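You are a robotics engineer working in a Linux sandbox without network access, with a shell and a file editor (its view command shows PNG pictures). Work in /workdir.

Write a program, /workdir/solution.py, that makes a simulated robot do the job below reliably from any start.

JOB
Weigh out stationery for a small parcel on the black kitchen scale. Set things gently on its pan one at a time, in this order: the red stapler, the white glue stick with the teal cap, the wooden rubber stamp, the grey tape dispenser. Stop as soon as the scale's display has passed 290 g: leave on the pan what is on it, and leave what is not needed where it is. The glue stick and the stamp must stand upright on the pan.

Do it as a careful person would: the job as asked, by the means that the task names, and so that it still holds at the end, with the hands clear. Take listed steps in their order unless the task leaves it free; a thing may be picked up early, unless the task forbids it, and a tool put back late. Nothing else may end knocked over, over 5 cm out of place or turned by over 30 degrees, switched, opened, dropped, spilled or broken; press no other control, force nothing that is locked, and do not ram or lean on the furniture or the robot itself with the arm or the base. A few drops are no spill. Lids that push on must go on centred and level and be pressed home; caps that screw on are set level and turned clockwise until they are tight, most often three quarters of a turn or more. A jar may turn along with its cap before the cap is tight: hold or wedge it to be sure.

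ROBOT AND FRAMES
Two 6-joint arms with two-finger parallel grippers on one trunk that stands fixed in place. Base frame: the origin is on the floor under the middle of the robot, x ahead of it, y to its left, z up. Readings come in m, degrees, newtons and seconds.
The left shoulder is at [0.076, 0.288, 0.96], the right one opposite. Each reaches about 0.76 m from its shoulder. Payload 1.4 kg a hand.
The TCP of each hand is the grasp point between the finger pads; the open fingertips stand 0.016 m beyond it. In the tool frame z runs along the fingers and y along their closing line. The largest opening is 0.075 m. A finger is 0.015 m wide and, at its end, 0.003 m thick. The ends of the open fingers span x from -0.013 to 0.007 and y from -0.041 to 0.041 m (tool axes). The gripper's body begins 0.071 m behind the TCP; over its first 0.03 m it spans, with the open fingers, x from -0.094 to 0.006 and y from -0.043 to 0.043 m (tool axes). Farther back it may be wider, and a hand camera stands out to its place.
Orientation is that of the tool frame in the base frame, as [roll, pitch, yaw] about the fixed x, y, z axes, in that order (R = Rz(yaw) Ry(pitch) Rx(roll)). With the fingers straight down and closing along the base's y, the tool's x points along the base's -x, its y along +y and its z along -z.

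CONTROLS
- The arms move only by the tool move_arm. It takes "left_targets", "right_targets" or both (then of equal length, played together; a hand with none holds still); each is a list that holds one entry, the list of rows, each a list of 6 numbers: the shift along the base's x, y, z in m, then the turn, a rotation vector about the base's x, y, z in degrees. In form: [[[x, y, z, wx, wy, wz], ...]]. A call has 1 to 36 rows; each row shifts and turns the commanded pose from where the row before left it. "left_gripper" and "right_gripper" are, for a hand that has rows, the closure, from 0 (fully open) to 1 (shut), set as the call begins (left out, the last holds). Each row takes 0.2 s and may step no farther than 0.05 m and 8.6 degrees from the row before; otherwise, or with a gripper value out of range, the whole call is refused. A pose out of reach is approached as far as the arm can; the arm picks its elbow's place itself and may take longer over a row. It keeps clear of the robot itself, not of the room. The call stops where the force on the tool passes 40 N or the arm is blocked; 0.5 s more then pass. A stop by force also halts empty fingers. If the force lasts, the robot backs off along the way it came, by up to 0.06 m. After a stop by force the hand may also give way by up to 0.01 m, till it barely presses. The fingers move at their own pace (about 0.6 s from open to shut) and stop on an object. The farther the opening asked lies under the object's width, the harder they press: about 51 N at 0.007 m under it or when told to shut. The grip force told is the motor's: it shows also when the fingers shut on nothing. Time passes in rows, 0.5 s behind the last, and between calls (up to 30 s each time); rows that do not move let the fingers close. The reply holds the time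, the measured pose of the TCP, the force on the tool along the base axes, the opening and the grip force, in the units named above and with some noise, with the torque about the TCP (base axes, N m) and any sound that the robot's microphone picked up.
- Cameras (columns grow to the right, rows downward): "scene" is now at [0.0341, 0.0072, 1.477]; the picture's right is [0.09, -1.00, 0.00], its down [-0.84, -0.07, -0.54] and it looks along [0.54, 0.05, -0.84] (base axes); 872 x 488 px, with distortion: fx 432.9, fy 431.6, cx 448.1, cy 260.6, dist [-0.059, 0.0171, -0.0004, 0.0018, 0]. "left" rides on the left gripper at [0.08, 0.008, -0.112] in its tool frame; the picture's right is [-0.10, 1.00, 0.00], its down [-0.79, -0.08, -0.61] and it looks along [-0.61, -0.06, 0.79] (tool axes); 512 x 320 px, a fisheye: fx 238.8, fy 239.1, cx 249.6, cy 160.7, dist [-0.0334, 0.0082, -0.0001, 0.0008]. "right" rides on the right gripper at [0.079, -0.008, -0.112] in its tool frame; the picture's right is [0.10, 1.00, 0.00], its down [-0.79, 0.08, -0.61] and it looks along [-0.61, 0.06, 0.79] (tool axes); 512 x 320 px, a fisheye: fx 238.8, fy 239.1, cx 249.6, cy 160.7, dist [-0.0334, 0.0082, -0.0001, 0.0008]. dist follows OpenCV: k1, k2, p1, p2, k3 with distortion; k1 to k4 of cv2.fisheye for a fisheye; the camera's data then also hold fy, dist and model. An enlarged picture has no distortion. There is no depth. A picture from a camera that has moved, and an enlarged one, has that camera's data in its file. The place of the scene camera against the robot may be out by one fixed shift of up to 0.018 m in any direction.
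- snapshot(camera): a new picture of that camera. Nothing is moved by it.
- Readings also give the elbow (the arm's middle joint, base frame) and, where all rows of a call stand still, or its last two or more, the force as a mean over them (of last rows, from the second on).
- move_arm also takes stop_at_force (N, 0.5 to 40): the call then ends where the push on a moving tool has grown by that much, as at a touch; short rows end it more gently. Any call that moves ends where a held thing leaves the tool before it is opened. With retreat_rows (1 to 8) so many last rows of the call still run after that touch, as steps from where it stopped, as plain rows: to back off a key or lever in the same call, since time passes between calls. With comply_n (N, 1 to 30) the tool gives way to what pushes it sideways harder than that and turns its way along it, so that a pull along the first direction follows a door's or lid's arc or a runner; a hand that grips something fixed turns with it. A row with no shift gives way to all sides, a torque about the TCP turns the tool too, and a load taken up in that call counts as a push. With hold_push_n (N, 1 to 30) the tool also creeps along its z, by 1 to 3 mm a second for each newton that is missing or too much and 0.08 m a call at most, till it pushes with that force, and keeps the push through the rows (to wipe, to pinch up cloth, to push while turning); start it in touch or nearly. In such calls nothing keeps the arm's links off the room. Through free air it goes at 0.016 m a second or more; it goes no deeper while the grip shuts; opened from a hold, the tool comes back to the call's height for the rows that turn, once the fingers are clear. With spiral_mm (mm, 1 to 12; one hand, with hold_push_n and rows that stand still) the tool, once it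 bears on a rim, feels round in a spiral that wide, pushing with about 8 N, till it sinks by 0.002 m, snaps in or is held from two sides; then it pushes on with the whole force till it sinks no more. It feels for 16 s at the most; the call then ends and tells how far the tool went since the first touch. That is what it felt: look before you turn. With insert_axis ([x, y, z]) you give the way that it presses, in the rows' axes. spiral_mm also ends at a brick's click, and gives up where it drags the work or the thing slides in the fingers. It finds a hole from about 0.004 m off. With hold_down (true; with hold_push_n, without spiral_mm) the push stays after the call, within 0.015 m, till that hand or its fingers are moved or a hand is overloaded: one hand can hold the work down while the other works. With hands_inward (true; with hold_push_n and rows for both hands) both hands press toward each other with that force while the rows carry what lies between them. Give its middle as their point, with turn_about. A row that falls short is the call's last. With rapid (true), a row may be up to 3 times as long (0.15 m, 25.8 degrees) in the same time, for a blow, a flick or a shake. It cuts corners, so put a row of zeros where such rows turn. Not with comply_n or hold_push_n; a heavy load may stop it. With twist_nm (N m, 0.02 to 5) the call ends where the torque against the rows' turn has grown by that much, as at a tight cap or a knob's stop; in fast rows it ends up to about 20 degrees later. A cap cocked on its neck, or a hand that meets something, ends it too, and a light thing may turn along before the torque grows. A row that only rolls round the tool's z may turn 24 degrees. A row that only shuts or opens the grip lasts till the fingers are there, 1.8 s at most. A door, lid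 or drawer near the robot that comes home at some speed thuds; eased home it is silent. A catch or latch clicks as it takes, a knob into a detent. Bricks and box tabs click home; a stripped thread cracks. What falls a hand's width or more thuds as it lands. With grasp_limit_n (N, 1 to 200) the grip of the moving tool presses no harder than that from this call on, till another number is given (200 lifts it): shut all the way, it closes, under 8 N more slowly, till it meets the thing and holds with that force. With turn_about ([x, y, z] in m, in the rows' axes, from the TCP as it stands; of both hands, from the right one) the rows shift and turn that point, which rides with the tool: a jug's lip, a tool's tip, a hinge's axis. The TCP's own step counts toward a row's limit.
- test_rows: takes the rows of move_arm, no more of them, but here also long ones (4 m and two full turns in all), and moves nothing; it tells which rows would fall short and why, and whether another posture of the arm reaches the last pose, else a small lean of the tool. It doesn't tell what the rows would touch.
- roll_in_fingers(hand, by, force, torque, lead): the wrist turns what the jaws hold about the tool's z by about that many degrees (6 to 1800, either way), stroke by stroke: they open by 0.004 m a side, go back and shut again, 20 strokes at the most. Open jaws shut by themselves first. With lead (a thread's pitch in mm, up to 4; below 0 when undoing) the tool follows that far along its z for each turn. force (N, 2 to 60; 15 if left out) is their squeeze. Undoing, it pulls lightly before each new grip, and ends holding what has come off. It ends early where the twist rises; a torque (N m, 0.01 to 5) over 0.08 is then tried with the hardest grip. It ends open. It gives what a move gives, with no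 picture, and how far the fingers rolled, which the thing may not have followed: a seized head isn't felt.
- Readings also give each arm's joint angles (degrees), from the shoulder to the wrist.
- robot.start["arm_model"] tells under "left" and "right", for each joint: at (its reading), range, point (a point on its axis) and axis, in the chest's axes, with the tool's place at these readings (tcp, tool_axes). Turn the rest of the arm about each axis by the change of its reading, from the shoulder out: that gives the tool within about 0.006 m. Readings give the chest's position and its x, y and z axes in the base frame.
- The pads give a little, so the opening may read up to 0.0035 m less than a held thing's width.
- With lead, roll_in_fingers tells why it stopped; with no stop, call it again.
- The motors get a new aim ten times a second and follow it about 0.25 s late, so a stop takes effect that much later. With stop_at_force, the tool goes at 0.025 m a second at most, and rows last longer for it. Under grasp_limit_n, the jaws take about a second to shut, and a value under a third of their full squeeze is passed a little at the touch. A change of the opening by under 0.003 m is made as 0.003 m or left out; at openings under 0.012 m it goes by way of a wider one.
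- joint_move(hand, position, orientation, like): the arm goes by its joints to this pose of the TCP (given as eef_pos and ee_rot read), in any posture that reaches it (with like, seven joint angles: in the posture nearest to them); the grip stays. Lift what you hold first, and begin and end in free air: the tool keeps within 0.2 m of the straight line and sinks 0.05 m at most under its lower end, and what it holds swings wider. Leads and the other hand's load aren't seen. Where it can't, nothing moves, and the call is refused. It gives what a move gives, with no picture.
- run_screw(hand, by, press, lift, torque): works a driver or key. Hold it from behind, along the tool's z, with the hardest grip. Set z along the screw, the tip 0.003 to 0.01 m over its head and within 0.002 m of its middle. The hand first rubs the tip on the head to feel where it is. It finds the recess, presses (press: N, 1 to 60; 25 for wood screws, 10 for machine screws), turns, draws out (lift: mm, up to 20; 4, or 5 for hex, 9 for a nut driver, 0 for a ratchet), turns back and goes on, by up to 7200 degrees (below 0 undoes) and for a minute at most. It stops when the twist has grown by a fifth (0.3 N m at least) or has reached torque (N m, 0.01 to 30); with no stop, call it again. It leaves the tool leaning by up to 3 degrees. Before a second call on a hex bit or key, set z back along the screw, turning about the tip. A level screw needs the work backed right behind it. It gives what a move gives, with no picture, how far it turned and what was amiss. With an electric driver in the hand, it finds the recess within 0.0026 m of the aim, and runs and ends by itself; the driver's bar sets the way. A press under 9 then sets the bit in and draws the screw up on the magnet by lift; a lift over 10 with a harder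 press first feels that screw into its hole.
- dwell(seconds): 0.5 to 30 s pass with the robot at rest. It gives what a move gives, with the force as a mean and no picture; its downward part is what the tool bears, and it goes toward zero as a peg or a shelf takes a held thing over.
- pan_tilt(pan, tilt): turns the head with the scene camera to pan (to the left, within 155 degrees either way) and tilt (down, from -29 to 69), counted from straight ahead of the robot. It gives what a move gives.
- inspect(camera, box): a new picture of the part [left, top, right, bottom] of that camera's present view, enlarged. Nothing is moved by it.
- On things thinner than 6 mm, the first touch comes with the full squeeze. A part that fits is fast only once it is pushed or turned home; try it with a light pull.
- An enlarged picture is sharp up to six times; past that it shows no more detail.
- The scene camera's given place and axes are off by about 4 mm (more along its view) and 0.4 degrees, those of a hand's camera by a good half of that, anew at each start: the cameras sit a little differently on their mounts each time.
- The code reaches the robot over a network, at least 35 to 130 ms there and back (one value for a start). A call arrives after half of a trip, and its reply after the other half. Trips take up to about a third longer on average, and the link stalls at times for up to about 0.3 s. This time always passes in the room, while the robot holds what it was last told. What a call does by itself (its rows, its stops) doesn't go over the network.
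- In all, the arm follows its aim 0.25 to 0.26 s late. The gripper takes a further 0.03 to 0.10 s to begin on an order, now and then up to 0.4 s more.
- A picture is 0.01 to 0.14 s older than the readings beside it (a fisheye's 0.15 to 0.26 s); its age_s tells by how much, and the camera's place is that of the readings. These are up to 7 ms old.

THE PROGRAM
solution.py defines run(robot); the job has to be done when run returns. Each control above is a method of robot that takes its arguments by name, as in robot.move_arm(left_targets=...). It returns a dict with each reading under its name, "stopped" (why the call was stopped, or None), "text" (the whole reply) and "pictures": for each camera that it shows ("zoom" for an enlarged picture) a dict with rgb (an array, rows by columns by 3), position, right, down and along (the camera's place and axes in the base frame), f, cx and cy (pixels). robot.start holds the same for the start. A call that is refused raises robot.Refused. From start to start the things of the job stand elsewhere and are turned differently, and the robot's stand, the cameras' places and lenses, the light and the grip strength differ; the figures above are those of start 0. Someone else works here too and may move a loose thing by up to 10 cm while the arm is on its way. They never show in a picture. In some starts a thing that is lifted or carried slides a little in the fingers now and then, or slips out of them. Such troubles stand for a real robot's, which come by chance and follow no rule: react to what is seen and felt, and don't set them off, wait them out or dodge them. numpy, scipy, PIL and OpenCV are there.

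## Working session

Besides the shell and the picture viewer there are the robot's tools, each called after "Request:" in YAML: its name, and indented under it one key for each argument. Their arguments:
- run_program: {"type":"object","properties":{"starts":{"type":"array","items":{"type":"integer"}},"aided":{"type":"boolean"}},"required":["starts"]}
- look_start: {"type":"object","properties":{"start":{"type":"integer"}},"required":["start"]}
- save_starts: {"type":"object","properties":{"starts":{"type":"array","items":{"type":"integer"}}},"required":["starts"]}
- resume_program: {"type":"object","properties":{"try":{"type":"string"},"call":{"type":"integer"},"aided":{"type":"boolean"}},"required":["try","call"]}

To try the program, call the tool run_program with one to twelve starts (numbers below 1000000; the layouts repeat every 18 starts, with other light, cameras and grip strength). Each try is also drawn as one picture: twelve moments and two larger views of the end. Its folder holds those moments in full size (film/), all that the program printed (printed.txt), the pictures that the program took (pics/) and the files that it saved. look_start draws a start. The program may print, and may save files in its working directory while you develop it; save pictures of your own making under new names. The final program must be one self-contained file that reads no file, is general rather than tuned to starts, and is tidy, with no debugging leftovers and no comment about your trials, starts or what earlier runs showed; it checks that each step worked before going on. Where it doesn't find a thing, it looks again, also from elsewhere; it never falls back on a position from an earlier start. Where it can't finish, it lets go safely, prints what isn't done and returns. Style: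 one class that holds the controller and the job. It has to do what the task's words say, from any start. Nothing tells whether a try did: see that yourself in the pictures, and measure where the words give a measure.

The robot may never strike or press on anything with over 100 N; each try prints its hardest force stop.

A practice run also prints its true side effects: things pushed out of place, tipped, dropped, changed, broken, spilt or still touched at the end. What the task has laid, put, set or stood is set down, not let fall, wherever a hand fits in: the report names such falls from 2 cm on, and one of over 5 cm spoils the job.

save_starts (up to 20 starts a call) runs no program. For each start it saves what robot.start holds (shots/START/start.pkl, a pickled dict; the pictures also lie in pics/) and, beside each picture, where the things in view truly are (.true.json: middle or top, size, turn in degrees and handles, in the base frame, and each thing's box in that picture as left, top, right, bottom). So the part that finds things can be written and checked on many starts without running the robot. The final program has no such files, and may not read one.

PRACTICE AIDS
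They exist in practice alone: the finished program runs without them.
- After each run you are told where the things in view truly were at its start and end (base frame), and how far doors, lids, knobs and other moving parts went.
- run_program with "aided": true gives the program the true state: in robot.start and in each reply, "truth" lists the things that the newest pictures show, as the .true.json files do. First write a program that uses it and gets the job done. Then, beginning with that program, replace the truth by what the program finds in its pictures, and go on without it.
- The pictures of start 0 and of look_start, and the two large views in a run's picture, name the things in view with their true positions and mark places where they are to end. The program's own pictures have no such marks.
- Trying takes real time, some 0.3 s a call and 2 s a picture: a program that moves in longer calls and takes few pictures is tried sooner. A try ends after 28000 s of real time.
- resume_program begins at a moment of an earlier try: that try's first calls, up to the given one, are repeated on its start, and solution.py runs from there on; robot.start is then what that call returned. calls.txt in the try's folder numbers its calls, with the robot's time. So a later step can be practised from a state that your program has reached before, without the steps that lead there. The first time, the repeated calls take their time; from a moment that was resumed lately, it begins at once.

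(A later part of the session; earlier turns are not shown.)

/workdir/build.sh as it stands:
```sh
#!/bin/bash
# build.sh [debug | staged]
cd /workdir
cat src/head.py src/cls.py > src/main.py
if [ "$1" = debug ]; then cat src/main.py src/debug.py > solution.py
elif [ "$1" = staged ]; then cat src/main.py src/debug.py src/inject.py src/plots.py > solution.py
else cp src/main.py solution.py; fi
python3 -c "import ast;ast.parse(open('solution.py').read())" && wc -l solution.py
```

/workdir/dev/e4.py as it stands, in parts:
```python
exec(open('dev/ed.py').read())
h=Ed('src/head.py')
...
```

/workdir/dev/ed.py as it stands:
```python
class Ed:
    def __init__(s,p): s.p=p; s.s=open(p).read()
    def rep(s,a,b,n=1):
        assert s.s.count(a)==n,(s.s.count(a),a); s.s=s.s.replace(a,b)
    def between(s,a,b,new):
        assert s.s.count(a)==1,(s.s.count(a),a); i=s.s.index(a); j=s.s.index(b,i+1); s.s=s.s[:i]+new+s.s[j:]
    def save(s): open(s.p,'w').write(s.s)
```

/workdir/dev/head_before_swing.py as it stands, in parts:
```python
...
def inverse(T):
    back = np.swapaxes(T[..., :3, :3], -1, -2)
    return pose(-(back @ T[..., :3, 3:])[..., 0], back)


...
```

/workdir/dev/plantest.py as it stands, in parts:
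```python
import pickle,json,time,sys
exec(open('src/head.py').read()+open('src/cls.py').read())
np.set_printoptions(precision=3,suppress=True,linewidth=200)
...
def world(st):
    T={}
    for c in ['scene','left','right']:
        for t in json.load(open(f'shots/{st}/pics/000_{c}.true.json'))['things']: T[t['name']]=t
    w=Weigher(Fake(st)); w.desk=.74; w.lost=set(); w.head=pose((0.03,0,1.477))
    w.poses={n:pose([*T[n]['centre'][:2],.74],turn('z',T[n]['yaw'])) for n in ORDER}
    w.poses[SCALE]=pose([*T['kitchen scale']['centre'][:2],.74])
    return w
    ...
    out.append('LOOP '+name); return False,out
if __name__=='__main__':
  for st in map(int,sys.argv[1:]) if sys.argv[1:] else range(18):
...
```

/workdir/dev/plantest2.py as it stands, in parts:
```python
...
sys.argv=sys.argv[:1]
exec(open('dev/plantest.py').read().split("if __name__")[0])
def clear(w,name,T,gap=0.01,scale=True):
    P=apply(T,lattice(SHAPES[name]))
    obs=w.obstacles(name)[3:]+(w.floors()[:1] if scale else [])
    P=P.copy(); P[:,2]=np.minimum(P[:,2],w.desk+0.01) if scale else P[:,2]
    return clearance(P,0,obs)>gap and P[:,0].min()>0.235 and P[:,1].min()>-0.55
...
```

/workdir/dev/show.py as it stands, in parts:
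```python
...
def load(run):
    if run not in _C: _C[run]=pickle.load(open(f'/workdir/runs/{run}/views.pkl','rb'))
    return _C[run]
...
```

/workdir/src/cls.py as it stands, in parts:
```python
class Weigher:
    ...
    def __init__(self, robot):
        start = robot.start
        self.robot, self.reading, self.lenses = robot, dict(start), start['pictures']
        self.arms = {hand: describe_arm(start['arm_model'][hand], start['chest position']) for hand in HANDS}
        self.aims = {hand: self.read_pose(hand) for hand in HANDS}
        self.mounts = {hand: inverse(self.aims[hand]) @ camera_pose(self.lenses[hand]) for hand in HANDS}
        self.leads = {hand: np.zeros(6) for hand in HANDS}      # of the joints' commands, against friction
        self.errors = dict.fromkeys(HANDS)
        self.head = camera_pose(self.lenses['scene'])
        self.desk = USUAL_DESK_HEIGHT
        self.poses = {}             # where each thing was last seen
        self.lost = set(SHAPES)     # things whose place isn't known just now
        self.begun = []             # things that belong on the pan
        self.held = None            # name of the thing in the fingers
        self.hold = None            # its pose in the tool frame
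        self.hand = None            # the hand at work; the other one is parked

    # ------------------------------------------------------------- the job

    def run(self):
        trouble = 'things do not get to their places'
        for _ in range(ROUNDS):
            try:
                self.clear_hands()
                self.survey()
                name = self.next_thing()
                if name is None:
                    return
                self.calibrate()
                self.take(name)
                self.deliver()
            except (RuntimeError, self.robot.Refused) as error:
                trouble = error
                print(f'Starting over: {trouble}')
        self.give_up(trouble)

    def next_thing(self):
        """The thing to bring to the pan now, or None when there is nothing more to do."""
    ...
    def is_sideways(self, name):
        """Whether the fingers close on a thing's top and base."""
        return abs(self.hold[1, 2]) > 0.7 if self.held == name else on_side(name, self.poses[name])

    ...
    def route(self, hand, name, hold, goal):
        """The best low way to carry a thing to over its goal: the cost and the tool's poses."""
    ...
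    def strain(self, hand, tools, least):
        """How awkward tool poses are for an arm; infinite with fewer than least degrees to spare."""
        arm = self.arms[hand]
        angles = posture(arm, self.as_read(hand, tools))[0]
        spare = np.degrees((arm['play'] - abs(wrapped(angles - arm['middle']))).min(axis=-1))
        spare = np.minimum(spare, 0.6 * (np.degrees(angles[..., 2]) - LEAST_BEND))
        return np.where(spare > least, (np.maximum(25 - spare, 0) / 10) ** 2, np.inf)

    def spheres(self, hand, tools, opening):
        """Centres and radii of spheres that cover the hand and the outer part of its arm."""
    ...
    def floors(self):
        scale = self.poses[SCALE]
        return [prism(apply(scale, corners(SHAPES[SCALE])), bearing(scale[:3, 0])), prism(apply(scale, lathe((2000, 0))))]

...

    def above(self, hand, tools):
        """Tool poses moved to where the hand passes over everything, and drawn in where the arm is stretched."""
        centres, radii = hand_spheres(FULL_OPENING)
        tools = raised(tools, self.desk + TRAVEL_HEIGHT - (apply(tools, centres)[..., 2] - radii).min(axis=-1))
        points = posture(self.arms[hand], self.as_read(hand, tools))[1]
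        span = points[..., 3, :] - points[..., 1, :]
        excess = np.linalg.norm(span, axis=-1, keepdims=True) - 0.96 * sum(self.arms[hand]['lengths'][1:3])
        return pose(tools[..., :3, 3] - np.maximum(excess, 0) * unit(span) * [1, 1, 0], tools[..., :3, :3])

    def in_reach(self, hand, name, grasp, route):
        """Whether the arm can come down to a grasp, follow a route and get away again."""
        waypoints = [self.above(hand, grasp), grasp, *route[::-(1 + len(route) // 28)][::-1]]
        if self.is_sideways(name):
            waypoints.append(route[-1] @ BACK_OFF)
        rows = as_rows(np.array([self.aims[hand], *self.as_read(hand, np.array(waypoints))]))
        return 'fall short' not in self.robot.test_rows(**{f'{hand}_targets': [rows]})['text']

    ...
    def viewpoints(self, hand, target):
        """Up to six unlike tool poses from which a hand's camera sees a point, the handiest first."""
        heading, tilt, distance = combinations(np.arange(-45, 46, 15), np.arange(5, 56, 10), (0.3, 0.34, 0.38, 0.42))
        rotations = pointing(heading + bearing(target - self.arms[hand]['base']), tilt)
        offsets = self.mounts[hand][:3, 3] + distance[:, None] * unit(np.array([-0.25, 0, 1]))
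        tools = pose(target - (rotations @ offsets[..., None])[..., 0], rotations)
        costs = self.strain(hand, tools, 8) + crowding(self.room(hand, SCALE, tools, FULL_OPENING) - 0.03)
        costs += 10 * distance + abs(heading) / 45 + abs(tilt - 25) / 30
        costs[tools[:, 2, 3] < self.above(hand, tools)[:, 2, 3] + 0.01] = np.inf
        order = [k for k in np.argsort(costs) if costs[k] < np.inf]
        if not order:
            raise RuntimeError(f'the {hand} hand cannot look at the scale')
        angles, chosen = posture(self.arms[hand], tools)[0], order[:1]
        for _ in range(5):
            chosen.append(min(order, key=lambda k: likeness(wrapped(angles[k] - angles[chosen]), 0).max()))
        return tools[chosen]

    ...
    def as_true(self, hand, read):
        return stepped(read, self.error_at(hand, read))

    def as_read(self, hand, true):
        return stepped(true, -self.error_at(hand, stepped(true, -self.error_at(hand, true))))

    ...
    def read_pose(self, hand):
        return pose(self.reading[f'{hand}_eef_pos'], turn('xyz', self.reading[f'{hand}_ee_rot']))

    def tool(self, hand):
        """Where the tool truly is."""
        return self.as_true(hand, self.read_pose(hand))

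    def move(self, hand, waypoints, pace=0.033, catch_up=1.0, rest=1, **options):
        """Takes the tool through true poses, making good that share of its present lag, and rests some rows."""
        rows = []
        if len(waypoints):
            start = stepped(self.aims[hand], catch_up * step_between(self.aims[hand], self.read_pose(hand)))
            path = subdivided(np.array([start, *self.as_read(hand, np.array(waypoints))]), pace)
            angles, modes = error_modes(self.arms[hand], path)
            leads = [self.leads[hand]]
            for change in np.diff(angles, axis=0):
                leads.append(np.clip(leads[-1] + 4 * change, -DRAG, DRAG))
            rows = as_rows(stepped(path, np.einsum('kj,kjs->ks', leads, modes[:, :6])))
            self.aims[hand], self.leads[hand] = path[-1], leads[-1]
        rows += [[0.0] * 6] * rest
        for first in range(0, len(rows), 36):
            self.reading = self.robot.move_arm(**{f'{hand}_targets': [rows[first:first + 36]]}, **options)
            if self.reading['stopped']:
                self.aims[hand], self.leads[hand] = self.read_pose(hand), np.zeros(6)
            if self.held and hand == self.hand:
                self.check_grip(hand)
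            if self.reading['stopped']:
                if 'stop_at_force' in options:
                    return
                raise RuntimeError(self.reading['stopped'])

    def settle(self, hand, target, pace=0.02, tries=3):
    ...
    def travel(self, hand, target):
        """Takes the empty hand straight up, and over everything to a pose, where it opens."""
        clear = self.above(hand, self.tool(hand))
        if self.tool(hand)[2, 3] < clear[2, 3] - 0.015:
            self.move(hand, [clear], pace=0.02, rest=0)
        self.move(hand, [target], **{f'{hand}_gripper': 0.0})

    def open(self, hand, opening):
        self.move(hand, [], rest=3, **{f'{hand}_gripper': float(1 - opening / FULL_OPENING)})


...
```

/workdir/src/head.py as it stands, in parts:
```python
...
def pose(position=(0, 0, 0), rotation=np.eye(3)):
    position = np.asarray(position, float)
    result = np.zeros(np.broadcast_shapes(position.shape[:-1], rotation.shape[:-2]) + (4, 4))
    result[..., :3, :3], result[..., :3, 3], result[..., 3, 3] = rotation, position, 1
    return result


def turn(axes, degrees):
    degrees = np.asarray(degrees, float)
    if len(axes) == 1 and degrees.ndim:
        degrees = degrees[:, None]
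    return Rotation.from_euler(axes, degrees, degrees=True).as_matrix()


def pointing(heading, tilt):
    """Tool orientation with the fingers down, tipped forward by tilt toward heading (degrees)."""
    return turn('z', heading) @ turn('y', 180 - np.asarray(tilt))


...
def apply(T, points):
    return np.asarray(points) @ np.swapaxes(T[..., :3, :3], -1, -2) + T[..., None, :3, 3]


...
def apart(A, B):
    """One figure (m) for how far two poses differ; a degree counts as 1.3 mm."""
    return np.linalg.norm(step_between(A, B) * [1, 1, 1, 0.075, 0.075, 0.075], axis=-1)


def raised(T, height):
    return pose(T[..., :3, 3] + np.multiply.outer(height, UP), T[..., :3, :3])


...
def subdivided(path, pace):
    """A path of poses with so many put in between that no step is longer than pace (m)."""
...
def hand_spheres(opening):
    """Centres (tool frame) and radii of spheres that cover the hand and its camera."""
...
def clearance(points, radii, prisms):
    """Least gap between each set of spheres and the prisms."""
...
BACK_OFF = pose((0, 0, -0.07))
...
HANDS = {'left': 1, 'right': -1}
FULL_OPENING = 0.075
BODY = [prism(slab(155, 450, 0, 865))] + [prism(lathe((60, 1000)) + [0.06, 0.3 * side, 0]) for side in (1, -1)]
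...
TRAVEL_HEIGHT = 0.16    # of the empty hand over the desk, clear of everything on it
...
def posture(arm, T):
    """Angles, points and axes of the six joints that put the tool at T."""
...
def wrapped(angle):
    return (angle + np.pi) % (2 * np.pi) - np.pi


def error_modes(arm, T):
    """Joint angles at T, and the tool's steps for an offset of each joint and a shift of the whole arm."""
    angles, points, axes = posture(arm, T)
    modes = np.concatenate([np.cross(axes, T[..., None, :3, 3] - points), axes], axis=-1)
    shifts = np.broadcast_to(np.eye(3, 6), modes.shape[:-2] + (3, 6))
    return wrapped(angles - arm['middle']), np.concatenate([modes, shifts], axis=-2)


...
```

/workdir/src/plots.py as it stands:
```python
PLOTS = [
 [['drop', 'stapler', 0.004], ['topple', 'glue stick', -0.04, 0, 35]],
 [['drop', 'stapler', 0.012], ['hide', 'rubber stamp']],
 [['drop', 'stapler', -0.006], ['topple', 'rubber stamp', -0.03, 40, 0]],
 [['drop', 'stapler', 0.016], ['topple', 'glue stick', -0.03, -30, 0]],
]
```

```bash
cd /workdir && python3 - <<'E'
exec(open('dev/ed.py').read())
h=Ed('src/head.py')
h.rep('''def error_modes(arm, T):''','''def swing(arm, A, B):
    """Tool poses from A to B along which all joints turn evenly, within their ranges."""
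    ends = wrapped(posture(arm, np.array([A, B]))[0] - arm['middle'])
    yaw, *bends, aside, roll = (arm['middle'] + np.linspace(*np.clip(ends, -arm['play'], arm['play']), 10)).T
    pitches = np.cumsum(bends, axis=0)
    out, up = arm['lengths'][0] + arm['lengths'][1:] @ np.sin(pitches), arm['lengths'][1:] @ np.cos(pitches)
    rotations = turn('ZYX', np.degrees([yaw, pitches[2], -aside]).T) @ turn('z', np.degrees(roll) + 180)
    return pose(arm['base'] + np.c_[out * np.cos(yaw), out * np.sin(yaw), up] - rotations @ arm['wrist'], rotations)


def error_modes(arm, T):''')
h.save()
c=Ed('src/cls.py')
c.rep('''    def above(self, hand, tools):
        """Tool poses moved to where the hand passes over everything, and drawn in where the arm is stretched."""
        centres, radii = hand_spheres(FULL_OPENING)
        tools = raised(tools, self.desk + TRAVEL_HEIGHT - (apply(tools, centres)[..., 2] - radii).min(axis=-1))
''','''    def above(self, hand, tools):
        """Tool poses raised until the hand passes over everything, and drawn in where the arm is stretched."""
        centres, radii = hand_spheres(FULL_OPENING)
        lowest = (apply(tools, centres)[..., 2] - radii).min(axis=-1)
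        tools = raised(tools, np.maximum(self.desk + TRAVEL_HEIGHT - lowest, 0))
''')
c.rep('''    def in_reach(self, hand, name, grasp, route):
        """Whether the arm can come down to a grasp, follow a route and get away again."""
        waypoints = [self.above(hand, grasp), grasp, *route[::-(1 + len(route) // 28)][::-1]]
        if self.is_sideways(name):
            waypoints.append(route[-1] @ BACK_OFF)
''','''    def way_over(self, hand, target):
        """Tool poses that lead straight up, and then over everything to a pose."""
        ends = self.as_read(hand, np.array([self.above(hand, self.tool(hand)), target]))
        return [*self.above(hand, self.as_true(hand, swing(self.arms[hand], *ends)))[:-1], target]

    def in_reach(self, hand, name, grasp, route):
        """Whether the arm can come down to a grasp, follow a route and get away again."""
        waypoints = [*self.way_over(hand, self.above(hand, grasp)), grasp, *route[::-(1 + len(route) // 22)][::-1]]
        if self.is_sideways(name):
            waypoints.append(route[-1] @ BACK_OFF)
''')
c.rep('''        clear = self.above(hand, self.tool(hand))
        if self.tool(hand)[2, 3] < clear[2, 3] - 0.015:
            self.move(hand, [clear], pace=0.02, rest=0)
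        self.move(hand, [target], **{f'{hand}_gripper': 0.0})
''','''        clear, *way = self.way_over(hand, target)
        if self.tool(hand)[2, 3] < clear[2, 3] - 0.015:
            self.move(hand, [clear], pace=0.02, rest=0)
        self.move(hand, way, **{f'{hand}_gripper': 0.0})
''')
c.rep('''                raise RuntimeError(self.reading['stopped'])
''','''                self.knocks += 1
                raise RuntimeError(self.reading['stopped'])
        if catch_up and apart(self.aims[hand], self.read_pose(hand)) > 0.035:
            self.move(hand, [self.tool(hand)], catch_up=0)      # the command comes back to the hand
            raise RuntimeError(f'the {hand} hand does not get where it is sent')
''')
c.rep('''        self.hand = None            # the hand at work; the other one is parked
''','''        self.hand = None            # the hand at work; the other one is parked
        self.knocks = 0             # moves that something has stopped
''')
c.rep('''                trouble = error
                print(f'Starting over: {trouble}')
''','''                trouble = error
                if self.knocks > 2:
                    break
                print(f'Starting over: {trouble}')
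''')
c.rep('''        costs[tools[:, 2, 3] < self.above(hand, tools)[:, 2, 3] + 0.01] = np.inf
''','''        costs[apart(self.above(hand, raised(tools, -0.01)), raised(tools, -0.01)) > 0] = np.inf
''')
c.save()
E
cat > dev/swingtest.py <<'E'
import sys
sys.argv=sys.argv[:1]
exec(open('dev/plantest.py').read().split("if __name__")[0])
w=world(0); rng=np.random.default_rng(0)
def spare(hand,T):
    arm=w.arms[hand]; a=posture(arm,T)[0]
    return np.degrees(arm['play']-abs(wrapped(a-arm['middle'])))
res=[]
for i in range(3000):
    hand=('left','right')[i%2]; side=HANDS[hand]
    park=pose((0.2,0.39*side,1),pointing(0,0))
    def some():
        while True:
            G=pose((rng.uniform(.28,.68),side*rng.uniform(-.25,.45),rng.uniform(.77,.86)),pointing(rng.uniform(-180,180),rng.uniform(-60,100))@turn('z',rng.normal(0,5)))
            if w.strain(hand,G,2)<np.inf and w.strain(hand,w.above(hand,G),1)<np.inf and clearance(*w.spheres(hand,G,.075),BODY+w.floors()[1:])>0.007: return G
    A,B=[(park,w.above(hand,some())),(some(),park),(some(),w.above(hand,some()))][i//2%3]
    w.reading[hand+'_eef_pos']=A[:3,3]; w.reading[hand+'_ee_rot']=Rotation.from_matrix(A[:3,:3]).as_euler('xyz',degrees=True)
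    if i<4: print(apart(swing(w.arms[hand],A,B)[[0,-1]],np.array([A,B])))
    way=subdivided(np.array(w.way_over(hand,B)),0.01); straight=subdivided(np.array([w.above(hand,A),B]),0.01)
    r=[i//2%3]
    for p in (way,straight):
        c,rad=w.spheres(hand,p,.075)
        r+=[spare(hand,p).min(),(c[...,2]-rad)[:,:-10].min()-.74,clearance(c[:,:-10],rad[:-10],BODY).min(),(c[...,1]*side+rad).max(), (c[...,2]-rad)[:,-10:].min()-.74]
    res.append(r)
res=np.array(res)
for k in range(3):
    print(k); 
    for q in (0,1,10,99,100): print('  ',q,np.percentile(res[res[:,0]==k,1:],q,axis=0))
    print('  infeasible',(res[res[:,0]==k][:,[1,6]]<0).mean(0))
E
python3 dev/swingtest.py
```

```text
[0. 0.]
[0. 0.]
[0. 0.]
[0. 0.]
0
   0 [  1.038   0.16    0.013   0.456   0.175 -12.427   0.16    0.004   0.456   0.175]
   1 [1.624 0.16  0.033 0.456 0.194 1.072 0.16  0.013 0.456 0.194]
   10 [5.804 0.16  0.069 0.456 0.239 4.692 0.16  0.05  0.456 0.239]
   99 [6.178 0.16  0.073 0.584 0.32  6.178 0.16  0.073 0.587 0.32 ]
   100 [6.178 0.16  0.073 0.649 0.323 6.178 0.16  0.073 0.651 0.323]
  infeasible [0.    0.004]
1
   0 [ 1.38   0.16   0.016  0.456  0.171 -3.727  0.16   0.003  0.455  0.171]
   1 [2.368 0.16  0.039 0.456 0.191 0.348 0.16  0.016 0.456 0.191]
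   10 [6.018 0.16  0.067 0.456 0.243 4.519 0.16  0.049 0.456 0.243]
   99 [6.178 0.16  0.073 0.591 0.32  6.178 0.16  0.073 0.593 0.32 ]
   100 [6.178 0.16  0.073 0.636 0.321 6.178 0.16  0.073 0.636 0.321]
  infeasible [0.    0.009]
2
   0 [ -0.599   0.158   0.01    0.212   0.172 -65.086   0.136   0.01    0.217   0.172]
   1 [  1.41    0.159   0.044   0.256   0.184 -61.887   0.143   0.044   0.26    0.184]
   10 [ 3.857  0.16   0.074  0.299  0.218 -7.273  0.151  0.073  0.3    0.217]
   99 [56.25   0.16   0.312  0.605  0.314 54.451  0.16   0.314  0.605  0.314]
   100 [77.762  0.16   0.347  0.648  0.319 77.762  0.16   0.347  0.648  0.319]
  infeasible [0.001 0.113]
```

```bash
cd /workdir && ls runs/016_start2228; sed -n 186,190p runs/016_start2228/calls.txt | cut -c1-600; grep "test_rows" runs/016_start2228/log.txt | tail -30 | head -1 | cut -c1-400; grep -v "fit #\|sight\|display\|test_rows" runs/016_start2228/log.txt | grep -n "PLAN" 
```

```text
calls.txt
film
film.png
log.txt
pics
printed.txt
solution.py
views.pkl
186 207.6 s move_arm
187 209.2 s move_arm
188 209.3 s inspect
189 209.5 s inspect
190 210.1 s inspect
 237.1    test_rows left hand would fall short: row 1, 2, 3, 4, 5, 6, 7, 8, 9, 10, 11, 12, 13, 14, 15, 16, 17, 18, 19, 20, 21, 22, 23, 24 (row 1: joint 4 at its end (1 is at the shoulder); short by 0.286 m and 78.0 degre
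35:  52.1 PLAN stapler right (0.566 -0.212 0.741 yaw -116 lean 0.1) heading 64 tilt 25 0.1s
73:  86.7 PLAN stapler right (0.564 -0.113 0.740 yaw -156 lean 15.3) heading 24 tilt 35 0.1s
109: 121.3 PLAN glue stick left (0.433 0.112 0.741 yaw 53 lean 0.4) heading -60 tilt 40 0.5s
143: 156.3 PLAN glue stick left (0.548 0.020 0.770 yaw -152 lean 90.0) heading -62 tilt 25 0.9s
185: 212.3 PLAN rubber stamp right (0.436 0.234 0.741 yaw -170 lean 0.8) heading 45 tilt 50 2.6s
209: 237.1 PLAN rubber stamp right (0.436 0.243 0.742 yaw -170 lean 0.8) heading 45 tilt 50 2.6s
```

```bash
cd /workdir && cat > /tmp/t.py <<'E'
import sys,pickle
sys.argv=sys.argv[:1]
exec(open('dev/plantest.py').read().split("if __name__")[0])
V,R=pickle.load(open('runs/016_start2228/views.pkl','rb'))
w=world(2228%18)
ids=[k for k in V if V[k]['name']=='left' and k<187]
T=V[ids[-1]]['camera']@inverse(w.mounts['left'])
print(T)
hand='left'; A=w.above(hand,T); park=pose((0.2,0.39,1),pointing(0,0))
print(A)
arm=w.arms[hand]
p=subdivided(np.array([A,park]),0.033)
print(np.degrees(arm['middle']),np.degrees(arm['play']))
print(np.c_[p[:,:3,3],np.degrees(posture(arm,p)[0])].round(2))
w.reading[hand+'_eef_pos']=T[:3,3]; w.reading[hand+'_ee_rot']=Rotation.from_matrix(T[:3,:3]).as_euler('xyz',degrees=True)
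p=np.array(w.way_over(hand,park)); print(np.c_[p[:,:3,3],np.degrees(posture(arm,p)[0])].round(2))
E
python3 /tmp/t.py
```

```text
[[ 0.01  -1.     0.001  0.563]
 [-0.414 -0.005 -0.91   0.063]
 [ 0.91   0.008 -0.414  0.832]
 [ 0.     0.     0.     1.   ]]
[[ 0.01  -1.     0.001  0.563]
 [-0.414 -0.005 -0.91   0.063]
 [ 0.91   0.008 -0.414  0.95 ]
 [ 0.     0.     0.     1.   ]]
[-12.497  15.011  74.711  13.769  -0.001 180.008] [160.5 103.   86.5  88.   88.  118. ]
[[   0.56    0.06    0.95   -7.65   56.51   46.35   60.7   -64.4    71.36]
 [   0.54    0.08    0.95   -5.94   56.59   42.96   74.81  -62.47   86.2 ]
 [   0.52    0.1     0.96   -4.31   56.1    41.12 -274.35  -59.54   98.86]
 [   0.5     0.12    0.96   -2.77   54.7    41.16 -266.73  -55.93  109.4 ]
 [   0.48    0.14    0.96   -1.3    52.44   42.78 -261.68  -51.9   118.24]
 [   0.46    0.15    0.96    0.09   49.5    45.51 -258.51  -47.63  125.8 ]
 [   0.44    0.17    0.97    1.43   46.05   48.95 -256.66  -43.24  132.45]
 [   0.42    0.19    0.97    2.72   42.24   52.84 -255.73  -38.82  138.46]
 [   0.4     0.21    0.97    3.99   38.12   57.   -255.45  -34.41  144.04]
 [   0.38    0.23    0.97    5.26   33.76   61.34 -255.64  -30.07  149.36]
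 [   0.36    0.24    0.98    6.56   29.16   65.76 -256.17  -25.82  154.55]
 [   0.34    0.26    0.98    7.92   24.36   70.24 -256.93  -21.69  159.72]
 [   0.32    0.28    0.98    9.4    19.35   74.72 -257.86  -17.7   164.99]
 [   0.3     0.3     0.99   11.05   14.13   79.15 -258.89  -13.91  170.46]
 [   0.28    0.32    0.99   12.96    8.71   83.5  -259.98  -10.33  176.25]
 [   0.26    0.34    0.99   15.24    3.1    87.72 -261.09   -7.05 -177.49]
 [   0.24    0.35    0.99   18.03   -2.69   91.74 -262.19   -4.13 -170.59]
 [   0.22    0.37    1.     21.54   -8.6    95.49 -263.28   -1.72 -162.84]
 [   0.2     0.39    1.     26.06  -14.54   98.91   95.64   -0.   -153.94]]
[[   0.56    0.06    0.95   -7.65   56.51   46.35   60.7   -64.4    71.36]
 [   0.55    0.1     0.96   -3.9    48.62   52.19   64.58  -57.24   86.32]
 [   0.53    0.14    0.98   -0.16   40.72   58.03   68.46  -50.09  101.29]
 [   0.49    0.18    0.98    3.59   32.83   63.87   72.34  -42.93  116.26]
 [   0.46    0.23    0.99    7.33   24.93   69.71   76.23  -35.78  131.22]
 [   0.41    0.27    0.99   11.08   17.04   75.55   80.11  -28.62  146.19]
 [   0.36    0.3     0.99   14.82    9.14   81.39   83.99  -21.47  161.16]
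 [   0.31    0.34    0.99   18.57    1.25   87.23   87.87  -14.31  176.12]
 [   0.26    0.37    1.     22.31   -6.65   93.07   91.76   -7.16 -168.91]
 [   0.2     0.39    1.     26.06  -14.54   98.91   95.64   -0.   -153.94]]
```

```bash
cd /workdir && python3 - <<'E'
exec(open('dev/ed.py').read())
c=Ed('src/cls.py')
c.rep('''        costs[apart(self.above(hand, raised(tools, -0.01)), raised(tools, -0.01)) > 0] = np.inf
''','''        costs[tools[:, 2, 3] < self.above(hand, tools)[:, 2, 3]] = np.inf
''')
c.save()
E
python3 dev/plantest.py 2>&1 | cut -c1-230; ./build.sh staged
```

```text
 0 r h -47 t 40 s0.0>h   0 t 40 s0.0 ( 18,-50, 180) z37 0.1s | l h -90 t 55 s0.0>h -31 t 55 s0.3 ( 48, 30, -80) z37 0.9s | l h -75 t 45 s0.0>h -28 t 45 s0.0 (-12, 40, 180) z37 0.3s [6, 6]
 1 r h -24 t 30 s0.0>h   0 t 30 s0.0 ( 18,-40, 180) z37 0.1s | r h -15 t 40 s0.0>h   4 t 40 s0.0 ( 58, 30, 120) z37 0.4s | r h   0 t 30 s0.0>h -19 t 30 s0.0 (-12, 40,-160) z37 0.4s [6, 6]
 2 r h  84 t 20 s0.0>h  -0 t 20 s0.1 ( 18,-40, 180) z37 0.1s | l h -75 t 45 s0.0>h -46 t 45 s0.0 ( 58, 30,-130) z37 0.4s | l h -75 t 35 s0.0>h -61 t 35 s0.0 (-12, 40,  40) z37 0.3s [6, 6]
 3 r h  44 t 25 s0.0>h  -0 t 25 s0.0 ( 18,-40, 180) z37 0.0s | l h -30 t 45 s0.0>h -33 t 45 s0.0 ( 58, 30, 110) z38 0.4s | l h -60 t 30 s0.0>h -33 t 30 s0.0 ( -2, 40, -90) z38 0.3s [6, 6]
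 4 r h -20 t 20 s0.0>h   0 t 20 s0.0 ( 18,-40, 180) z37 0.0s | r h  30 t 30 s0.0>h  31 t 30 s0.0 ( 58, 30,-120) z37 0.3s | r h   0 t 25 s0.0>h -42 t 25 s0.0 (-12, 40,   0) z37 0.4s [6, 6]
 5 r h  70 t 30 s0.0>h  10 t 30 s0.7 ( 18,-40,-170) z37 0.1s | l h -30 t 50 s0.0>h -29 t 50 s0.3 ( 48, 40,   0) z37 0.8s | l h -75 t 40 s0.0>h -32 t 40 s0.0 (-12, 40, -90) z38 0.3s [6, 6]
 6 r h  82 t 25 s0.0>h  -0 t 25 s1.4 ( 18,-40,   0) z37 0.1s | l h -15 t 55 s0.0>h -20 t 55 s0.0 ( 58, 30, 130) z37 0.5s | l h -75 t 40 s0.0>h -59 t 40 s0.0 (-12, 40,   0) z37 0.3s [6, 6]
 7 r h   0 t 20 s0.0>h   0 t 20 s0.0 ( 18,-40,   0) z37 0.0s | r h  45 t 25 s0.0>h  46 t 25 s0.0 ( 58, 30,-160) z38 0.2s | l h -90 t 35 s0.0>h -32 t 35 s0.0 (-12, 40, 170) z37 0.2s [6, 6]
 8 r h -24 t 20 s0.0>h   0 t 20 s0.0 ( 18,-40,   0) z37 0.0s | l h-105 t 30 s0.0>h -77 t 30 s0.0 ( 58, 30, 100) z37 0.3s | l h -75 t 30 s0.0>h -68 t 30 s0.0 (-12, 40,   0) z37 0.2s [6, 6]
 9 r h -48 t 20 s0.0>h  -0 t 20 s0.0 ( 18,-40, 180) z37 0.1s | r h -15 t 25 s0.0>h -13 t 25 s0.0 ( 58, 30,  80) z38 0.2s | l h-105 t 40 s0.0>h -72 t 40 s0.0 (-12, 40,   0) z38 0.3s [6, 6]
10 r h  82 t 20 s0.0>h   0 t 20 s0.0 ( 18,-40,   0) z37 0.1s | l h-105 t 40 s0.0>h -49 t 40 s0.0 ( 58, 30, 180) z37 0.5s | l h -75 t 30 s0.0>h -57 t 30 s0.0 (-12, 40,  90) z37 0.2s [6, 6]
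11 r h  52 t 20 s0.0>h  -0 t 20 s0.0 ( 18,-40, 180) z37 0.0s | r h  30 t 35 s0.0>h  26 t 35 s0.0 ( 58, 30, 140) z37 0.5s | l h-105 t 30 s0.0>h -16 t 30 s0.0 (-12, 40, 180) z38 0.2s [6, 6]
12 r h -25 t 20 s0.0>h   0 t 20 s0.0 ( 18,-40, 180) z37 0.0s | l h -90 t 35 s0.0>h -73 t 35 s0.0 ( 58, 30,-170) z37 0.3s | l h -75 t 25 s0.0>h -32 t 25 s0.0 (-12, 40, 180) z37 0.2s [6, 6]
13 r h -12 t 25 s0.0>h  -0 t 25 s0.0 ( 18,-40,   0) z37 0.1s | l h -30 t 45 s0.0>h -32 t 45 s0.0 ( 58, 30,  70) z37 0.4s | l h -90 t 30 s0.0>h -38 t 30 s0.0 (-12, 40,   0) z37 0.2s [6, 6]
14 r h  63 t 30 s0.0>h  10 t 30 s0.0 ( 18,-40,-170) z37 0.1s | l h -60 t 40 s0.0>h -56 t 40 s0.0 ( 58, 30,-140) z37 0.3s | l h -60 t 30 s0.0>h -59 t 30 s0.0 (-12, 40,-170) z37 0.2s [6, 6]
15 r h  70 t 20 s0.0>h  -0 t 20 s0.0 ( 18,-40, 180) z37 0.1s | l h -45 t 35 s0.0>h -41 t 35 s0.0 ( 58, 30,-140) z37 0.3s | l h -75 t 25 s0.0>h -31 t 25 s0.0 (-12, 40,   0) z37 0.2s [6, 6]
16 r h -11 t 40 s0.0>h   0 t 40 s0.3 ( 18,-50, 180) z37 0.1s | l h -45 t 60 s0.0>h -36 t 60 s0.4 ( 48, 30,  80) z37 0.8s | l h -60 t 45 s0.0>h -21 t 45 s0.2 (-12, 40,-140) z37 0.3s [6, 6]
17 r h -18 t 20 s0.0>h   0 t 20 s0.0 ( 18,-40,   0) z37 0.0s | r h  45 t 25 s0.0>h  41 t 25 s0.0 ( 58, 30,  90) z37 0.3s | l h-120 t 30 s0.0>h -17 t 30 s0.0 (-12, 40, 170) z37 0.3s [6, 6]
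1463 solution.py
```

Request:
run_program:
  starts: [2228,2196,2182]
  aided: true

```text
start 2228: the program ran to its end; ended at 333 s after 279 calls; force stops 0; side effects: none; picture: runs/017_start2228/film.png
truly, at the start (base frame, m): stapler middle [0.56, -0.205, 0.756], turned -117.0 degrees; kitchen scale pan top [0.531, 0.0, 0.758], turned -90.0 degrees; glue stick middle [0.428, 0.118, 0.788], turned -144.0 degrees; rubber stamp middle [0.433, 0.241, 0.779], turned -171.0 degrees; tape dispenser middle [0.575, -0.389, 0.776], turned 4.0 degrees; brown paper bag middle [0.43, -0.675, 0.885]; kitchen scale tare button middle [0.427, -0.055, 0.759], slid to -0.0 (shut 0.0, open 0.002); kitchen scale middle [0.513, 0.0, 0.749], turned -90.0 degrees; stapler arm middle [0.559, -0.206, 0.781], turned to -0.0 degrees (shut 0.0, open 9.0)
truly, at the end (base frame, m): stapler middle [0.534, -0.049, 0.774], turned -180.0 degrees; kitchen scale pan top [0.531, 0.0, 0.758], turned -90.0 degrees; glue stick middle [0.533, 0.02, 0.806], turned 93.0 degrees; rubber stamp middle [0.481, 0.041, 0.797], turned -90.0 degrees; tape dispenser middle [0.575, -0.389, 0.776], turned 4.0 degrees; brown paper bag middle [0.43, -0.675, 0.885]
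truly, parts that move: kitchen scale tare button slides from 0 (shut) to 2 (open) mm: -0 at the start, -0 to -0 on the way, -0 at the end; stapler arm turns from 0 (shut) to 9 (open) degrees: -0 at the start, -0 to 9 on the way, -0 at the end; button of the front black pen slides from 0 (shut) to 6 (open) mm: -0 at the start, -0 to -0 on the way, -0 at the end; button of the side black pen slides from 0 (shut) to 6 (open) mm: -0 at the start, -0 to -0 on the way, -0 at the end; button of the rear black pen slides from 0 (shut) to 6 (open) mm: -0 at the start, -0 to -0 on the way, -0 at the end
staged [['drop', 'stapler', 0.016], ['topple', 'glue stick', -0.03, -30, 0]]
The display reads 0 g.
Starting over: staged slip
The display reads 230 g.
Starting over: staged slip
The display reads 270 g.
The display reads 315 g.

start 2196: the program ran to its end; ended at 246 s after 222 calls; force stops 1, the hardest at 40 N; side effects: none; picture: runs/017_start2196/film.png
truly, at the start (base frame, m): stapler middle [0.566, -0.288, 0.756], turned 133.0 degrees; kitchen scale pan top [0.615, -0.05, 0.758], turned -90.0 degrees; glue stick middle [0.38, 0.021, 0.788], turned -139.0 degrees; rubber stamp middle [0.517, 0.152, 0.779], turned 133.0 degrees; tape dispenser middle [0.602, -0.423, 0.776], turned -161.0 degrees; brown paper bag middle [0.43, -0.725, 0.885]; kitchen scale tare button middle [0.511, -0.105, 0.759], slid to -0.0 (shut 0.0, open 0.002); kitchen scale middle [0.597, -0.05, 0.749], turned -90.0 degrees; stapler arm middle [0.565, -0.287, 0.781], turned to -0.0 degrees (shut 0.0, open 9.0)
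truly, at the end (base frame, m): stapler middle [0.618, -0.099, 0.774], turned -179.0 degrees; kitchen scale pan top [0.615, -0.05, 0.758], turned -90.0 degrees; glue stick middle [0.627, -0.029, 0.806], turned -99.0 degrees; rubber stamp middle [0.576, -0.011, 0.797], turned 90.0 degrees; tape dispenser middle [0.602, -0.423, 0.776], turned -161.0 degrees; brown paper bag middle [0.43, -0.725, 0.885]
truly, parts that move: kitchen scale tare button slides from 0 (shut) to 2 (open) mm: -0 at the start, -0 to -0 on the way, -0 at the end; stapler arm turns from 0 (shut) to 9 (open) degrees: -0 at the start, -0 to 0.7 on the way, -0 at the end; button of the front black pen slides from 0 (shut) to 6 (open) mm: -0 at the start, -0 to -0 on the way, -0 at the end; button of the side black pen slides from 0 (shut) to 6 (open) mm: -0 at the start, -0 to -0 on the way, -0 at the end
staged [['drop', 'stapler', -0.006], ['topple', 'rubber stamp', -0.03, 40, 0]]
The display reads 0 g.
Starting over: staged slip
The display reads 230 g.
The display reads 270 g.
Starting over: stopped in row 19 (right hand): the force on the tool passed its limit at 40 N (the readings are from after the stop); the commanded pose is now the measured one
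The display reads 315 g.

start 2182: the program ran to its end; ended at 148 s after 109 calls; force stops 0; side effects: stapler tipped; picture: runs/017_start2182/film.png
truly, at the start (base frame, m): stapler middle [0.437, -0.328, 0.756], turned 160.0 degrees; kitchen scale pan top [0.528, -0.187, 0.758], turned -90.0 degrees; glue stick middle [0.333, -0.01, 0.788], turned -121.0 degrees; rubber stamp middle [0.344, 0.075, 0.779], turned 42.0 degrees; tape dispenser middle [0.484, -0.466, 0.776], turned -165.0 degrees; stapler arm middle [0.436, -0.328, 0.781], turned to -0.0 degrees (shut 0.0, open 9.0); kitchen scale tare button middle [0.424, -0.242, 0.759], slid to -0.0 (shut 0.0, open 0.002); kitchen scale middle [0.51, -0.187, 0.749], turned -90.0 degrees
truly, at the end (base frame, m): stapler middle [0.442, -0.395, 0.759], turned -173.0 degrees; kitchen scale pan top [0.528, -0.187, 0.758], turned -90.0 degrees; glue stick middle [0.333, -0.01, 0.788], turned -121.0 degrees; rubber stamp middle [0.344, 0.075, 0.779], turned 42.0 degrees; tape dispenser middle [0.484, -0.466, 0.776], turned -165.0 degrees; stapler arm middle [0.444, -0.42, 0.758], turned to -0.0 degrees (shut 0.0, open 9.0); kitchen scale tare button middle [0.424, -0.242, 0.759], slid to -0.0 (shut 0.0, open 0.002); brown paper bag middle [0.38, -0.775, 0.885]; kitchen scale middle [0.51, -0.187, 0.749], turned -90.0 degrees
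truly, parts that move: stapler arm turns from 0 (shut) to 9 (open) degrees: -0 at the start, -0 to 9 on the way, -0 at the end; kitchen scale tare button slides from 0 (shut) to 2 (open) mm: -0 at the start, -0 to -0 on the way, -0 at the end; button of the front black pen slides from 0 (shut) to 6 (open) mm: -0 at the start, -0 to -0 on the way, -0 at the end; button of the side black pen slides from 0 (shut) to 6 (open) mm: -0 at the start, -0 to -0 on the way, -0 at the end; button of the rear black pen slides from 0 (shut) to 6 (open) mm: -0 at the start, -0 to -0 on the way, -0 at the end
staged [['drop', 'stapler', 0.012], ['hide', 'rubber stamp']]
The display reads 0 g.
Starting over: staged slip
Starting over: no way to move the stapler
Starting over: no way to move the stapler
Starting over: no way to move the stapler
Starting over: no way to move the stapler
Starting over: no way to move the stapler
Starting over: no way to move the stapler
Starting over: no way to move the stapler
Starting over: no way to move the stapler
Starting over: no way to move the stapler
Starting over: no way to move the stapler
Starting over: no way to move the stapler
Starting over: no way to move the stapler
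Starting over: no way to move the stapler
Starting over: no way to move the stapler
Not done: the display was not seen to pass 290 g; no way to move the stapler.
The stapler is not known to be in its place on the pan.
```

View /workdir/runs/017_start2182/film.png

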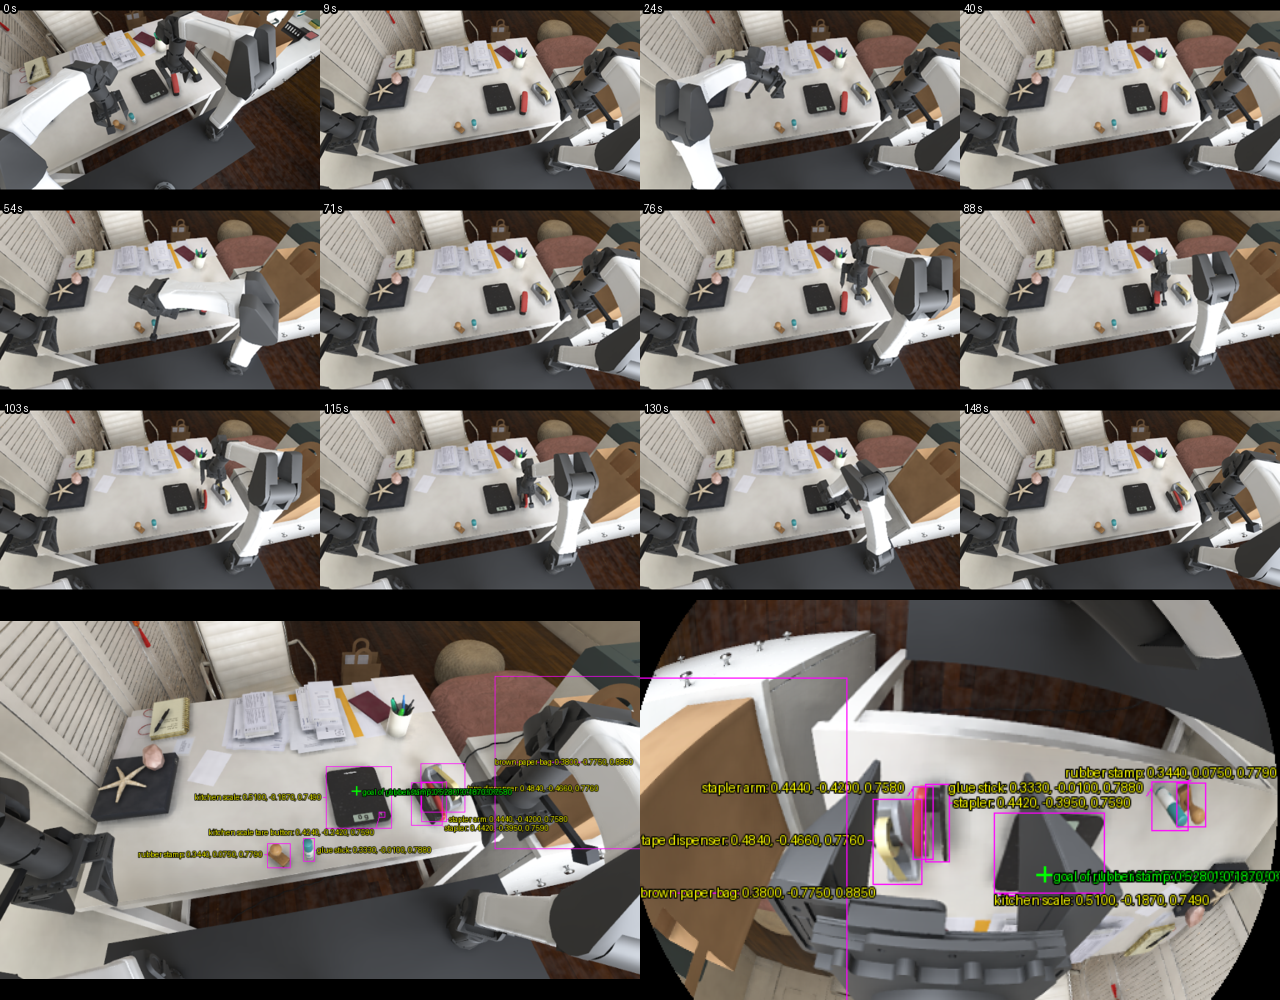

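```bash
cd /workdir && grep -v "fit #\|sight\|display" runs/017_start2182/log.txt | cut -c1-220 | sed -n 30,90p
```

```text
  71.1 MOUNTS [array([-2.2, -1.9, -0.8]), array([ 3.5, -0.8, -0.9])] [array([ 1.5,  0.5,  0.1,  3.5, -2. ,  1.1]), array([-0.9, -0.3,  0.3,  0.2,  2.2,  0.6])]
  71.1 TAKE stapler
  71.1 MAKE_SURE_OF stapler
  71.1 PLAN stapler right (0.442 -0.329 0.748 yaw 160 lean 0.1) heading -20 tilt 20 0.1s
  74.6    move right 9 [ 442. -327.  922.] miss [-0.1 2.0 -1.6 | 0.4 0.3 0.1] w 75.0 f 0 F [-4.7, -1.3, -1.1]
  74.6 CLOSE_IN right stapler
  76.1    move right 0 [ 442. -327.  922.] miss [0.0 2.0 -1.5 | 0.4 0.3 0.1] w 75.0 f 0 F [-4.2, -0.2, -0.4]
  76.1   spot (0.440 -0.331 0.745 yaw 160 lean 0.3) vs truth [-6.5  0.2] yaw -0 tilt 0
  78.2    move right 1 [ 439. -332.  837.] miss [-1.2 -1.4 -0.1 | -0.0 -0.3 0.1] w 75.0 f 0 F [0.0, 0.5, -0.2]
  78.2   spot (0.441 -0.332 0.745 yaw 160 lean 0.4) vs truth [-5.4 -1.3] yaw -0 tilt 0
  79.8    move right 1 [ 440. -332.  788.] miss [-1.1 -0.1 1.1 | -0.2 -0.1 -0.1] w 75.0 f 0 F [-0.6, 1.2, 1.8]
  79.8   spot (0.442 -0.331 0.744 yaw 159 lean 0.7) vs truth [-5.  -0.5] yaw -1 tilt 0
  82.3    move right 0 [ 440. -332.  788.] miss [-0.9 -0.1 1.1 | 0.0 -0.2 -0.0] w 35.2 f 59 F [-0.4, 0.5, 1.5]
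  82.3 DELIVER
  83.5    move right 1 [ 432. -332.  798.] miss [-8.1 0.4 -7.8 | 0.1 2.2 -0.0] w 35.2 f 59 F [0.2, 0.9, -4.8]
  84.5    move right 1 [ 440. -333.  806.] miss [0.0 -0.8 -0.3 | -0.2 0.1 -0.2] w 35.2 f 59 F [0.3, -0.6, -3.5]
  84.5    recognise #54 tape dispenser at [ 505. -495.  773.] m0.26 v0.60 s30 (0.496 -0.468 0.747 yaw 32 lean 0.0)
  84.5   find tape dispenser LOST
  84.5   carry (0.443 -0.331 0.764 yaw 159 lean 0.7) vs truth [-2.8  0.5] yaw 0 tilt 1 -> scale (0.018 -0.040 0.018 yaw 180 lean 0.0) 14 top 38
  84.5 STAGED ['drop', 'stapler', 0.012]
  88.1    move right 8 [ 485. -284.  828.] miss [0.8 1.3 0.2 | 0.1 0.0 -0.3] w 35.2 f 59 F [-7.7, -0.8, -1.2]
  89.5    move right 0 [ 485. -284.  828.] miss [1.2 1.3 0.4 | 0.2 -0.0 -0.2] w 75.0 f 0 F [-3.1, -0.9, -0.9]
  89.5 !! deliver staged slip
  91.2    move right 1 [ 489. -285.  926.] miss [4.1 -1.1 2.9 | -0.1 -1.2 0.0] w 75.0 f 0 F [-0.2, -1.0, -3.5]
  95.4    move right 9 [ 202. -388. 1005.] miss [1.7 1.6 4.9 | -0.0 -0.2 0.2] w 75.0 f 0 F [1.3, 0.5, 1.1]
  95.4 SURVEY
  95.4    recognise #61 stapler at [ 500. -360.  771.] m0.62 v1.00 s94 (0.484 -0.307 0.765 yaw 170 lean 89.7)
  95.4    recognise #62 stapler at [ 225. -230.  771.] m0.08 v1.00 s11 (0.206 -0.181 0.747 yaw 89 lean 0.0)
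  95.4    recognise #63 stapler at [ 665. -595.  771.] m0.25 v1.00 s38 (0.697 -0.644 0.766 yaw 170 lean 90.0)
  95.4   find stapler vs truth [ -3.8 -12.9] yaw -0 tilt 91
  95.4    recognise #64 tape dispenser at [ 505. -495.  773.] m0.61 v1.00 s117 (0.493 -0.470 0.747 yaw -165 lean 0.2)
  95.4   find tape dispenser vs truth [-0.9 -1. ] yaw -0 tilt 0
  95.4 MAKE_SURE_OF scale
  95.4 MAKE_SURE_OF stapler
  95.4 TAKE stapler
  95.4 MAKE_SURE_OF stapler
  95.4 PLAN stapler right (0.484 -0.307 0.765 yaw 170 lean 89.7) heading -10 tilt 20 0.4s
 102.5    move right 9 [ 475. -336.  920.] miss [-1.7 0.2 -3.0 | 0.4 0.2 -0.0] w 75.0 f 0 F [-3.9, 0.1, 0.0]
 102.5 CLOSE_IN right stapler
 104.1    move right 0 [ 475. -336.  920.] miss [-1.6 0.2 -3.0 | 0.4 0.2 -0.0] w 75.0 f 0 F [-3.6, -0.5, -0.2]
 104.1   spot (0.480 -0.307 0.765 yaw 169 lean 87.2) vs truth [ -8.1 -12.9] yaw -1 tilt 91
 106.1    move right 1 [ 474. -336.  834.] miss [1.3 -0.8 2.3 | 0.2 -0.6 -0.1] w 75.0 f 0 F [0.6, -1.5, 2.4]
 107.1    move right 1 [ 473. -337.  832.] miss [0.0 -0.9 0.4 | 0.1 -0.2 -0.0] w 75.0 f 0 F [-3.6, -0.2, 0.7]
 107.1   spot (0.482 -0.306 0.763 yaw 169 lean 86.0) vs truth [ -5.9 -12.1] yaw -1 tilt 91
 108.8    move right 1 [ 475. -334.  781.] miss [0.1 1.1 0.7 | -0.2 0.3 -0.0] w 75.0 f 0 F [-3.3, -0.4, 1.4]
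 108.8   spot (0.483 -0.306 0.764 yaw 168 lean 85.6) vs truth [ -5.5 -12. ] yaw -2 tilt 91
 112.4    move right 0 [ 476. -334.  781.] miss [0.4 0.9 0.7 | -0.4 0.2 -0.0] w 47.6 f 22 F [-0.8, 0.3, 1.5]
 112.4 DELIVER
 113.6    move right 1 [ 467. -334.  788.] miss [-9.1 -0.2 -11.1 | 0.1 2.1 -0.1] w 47.6 f 22 F [0.1, -0.1, -3.7]
 114.9    move right 1 [ 477. -334.  798.] miss [1.6 -0.6 -0.9 | -0.0 -0.1 -0.0] w 47.6 f 22 F [0.8, -0.3, -4.6]
 114.9   carry (0.486 -0.305 0.781 yaw 169 lean 85.9) vs truth [-1.8 -5.4] yaw 4 tilt 92 -> scale (-0.070 -0.160 0.010 yaw 180 lean 32.0) 12 top 18
 123.1    move right 12 [ 450. -350.  807.] miss [2.6 3.2 -2.1 | 2.4 0.2 1.5] w 47.6 f 22 F [0.9, -0.2, -0.8]
 123.1   carry (0.452 -0.345 0.773 yaw -178 lean 34.4) vs truth [-0.4 -3.5] yaw 1 tilt 41 -> scale (-0.070 -0.160 0.010 yaw 180 lean 32.0) 3 top 18
 123.1 LOWER right
 125.0    move right 1 [ 448. -353.  797.] miss [1.2 0.3 0.3 | 0.2 -0.1 -0.2] w 47.6 f 22 F [-3.1, -1.8, -0.1]
 125.8    move right 1 [ 447. -354.  794.] miss [-0.5 -0.3 -0.2 | -0.2 -0.0 0.0] w 47.6 f 22 F [0.9, -1.1, -1.6]
 126.6    move right 1 [ 447. -354.  792.] miss [0.1 -0.5 -0.2 | -0.1 -0.0 -0.1] w 47.6 f 22 F [-4.1, -2.3, 0.2]
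 127.5    move right 1 [ 449. -353.  792.] miss [1.4 0.5 1.5 | 0.1 -0.4 0.1] w 47.6 f 22 F [1.1, -0.3, -0.3]
 128.3    move right 1 [ 445. -355.  790.] miss [-1.8 -1.1 0.1 | -0.3 0.6 0.3] w 47.6 f 22 F [0.7, 0.3, 0.8]
 128.3 RELEASE right
 129.9    move right 0 [ 444. -357.  792.] miss [-3.1 -2.7 2.4 | -1.1 0.4 -0.1] w 68.7 f 0 F [-1.1, -0.7, 1.1]
```

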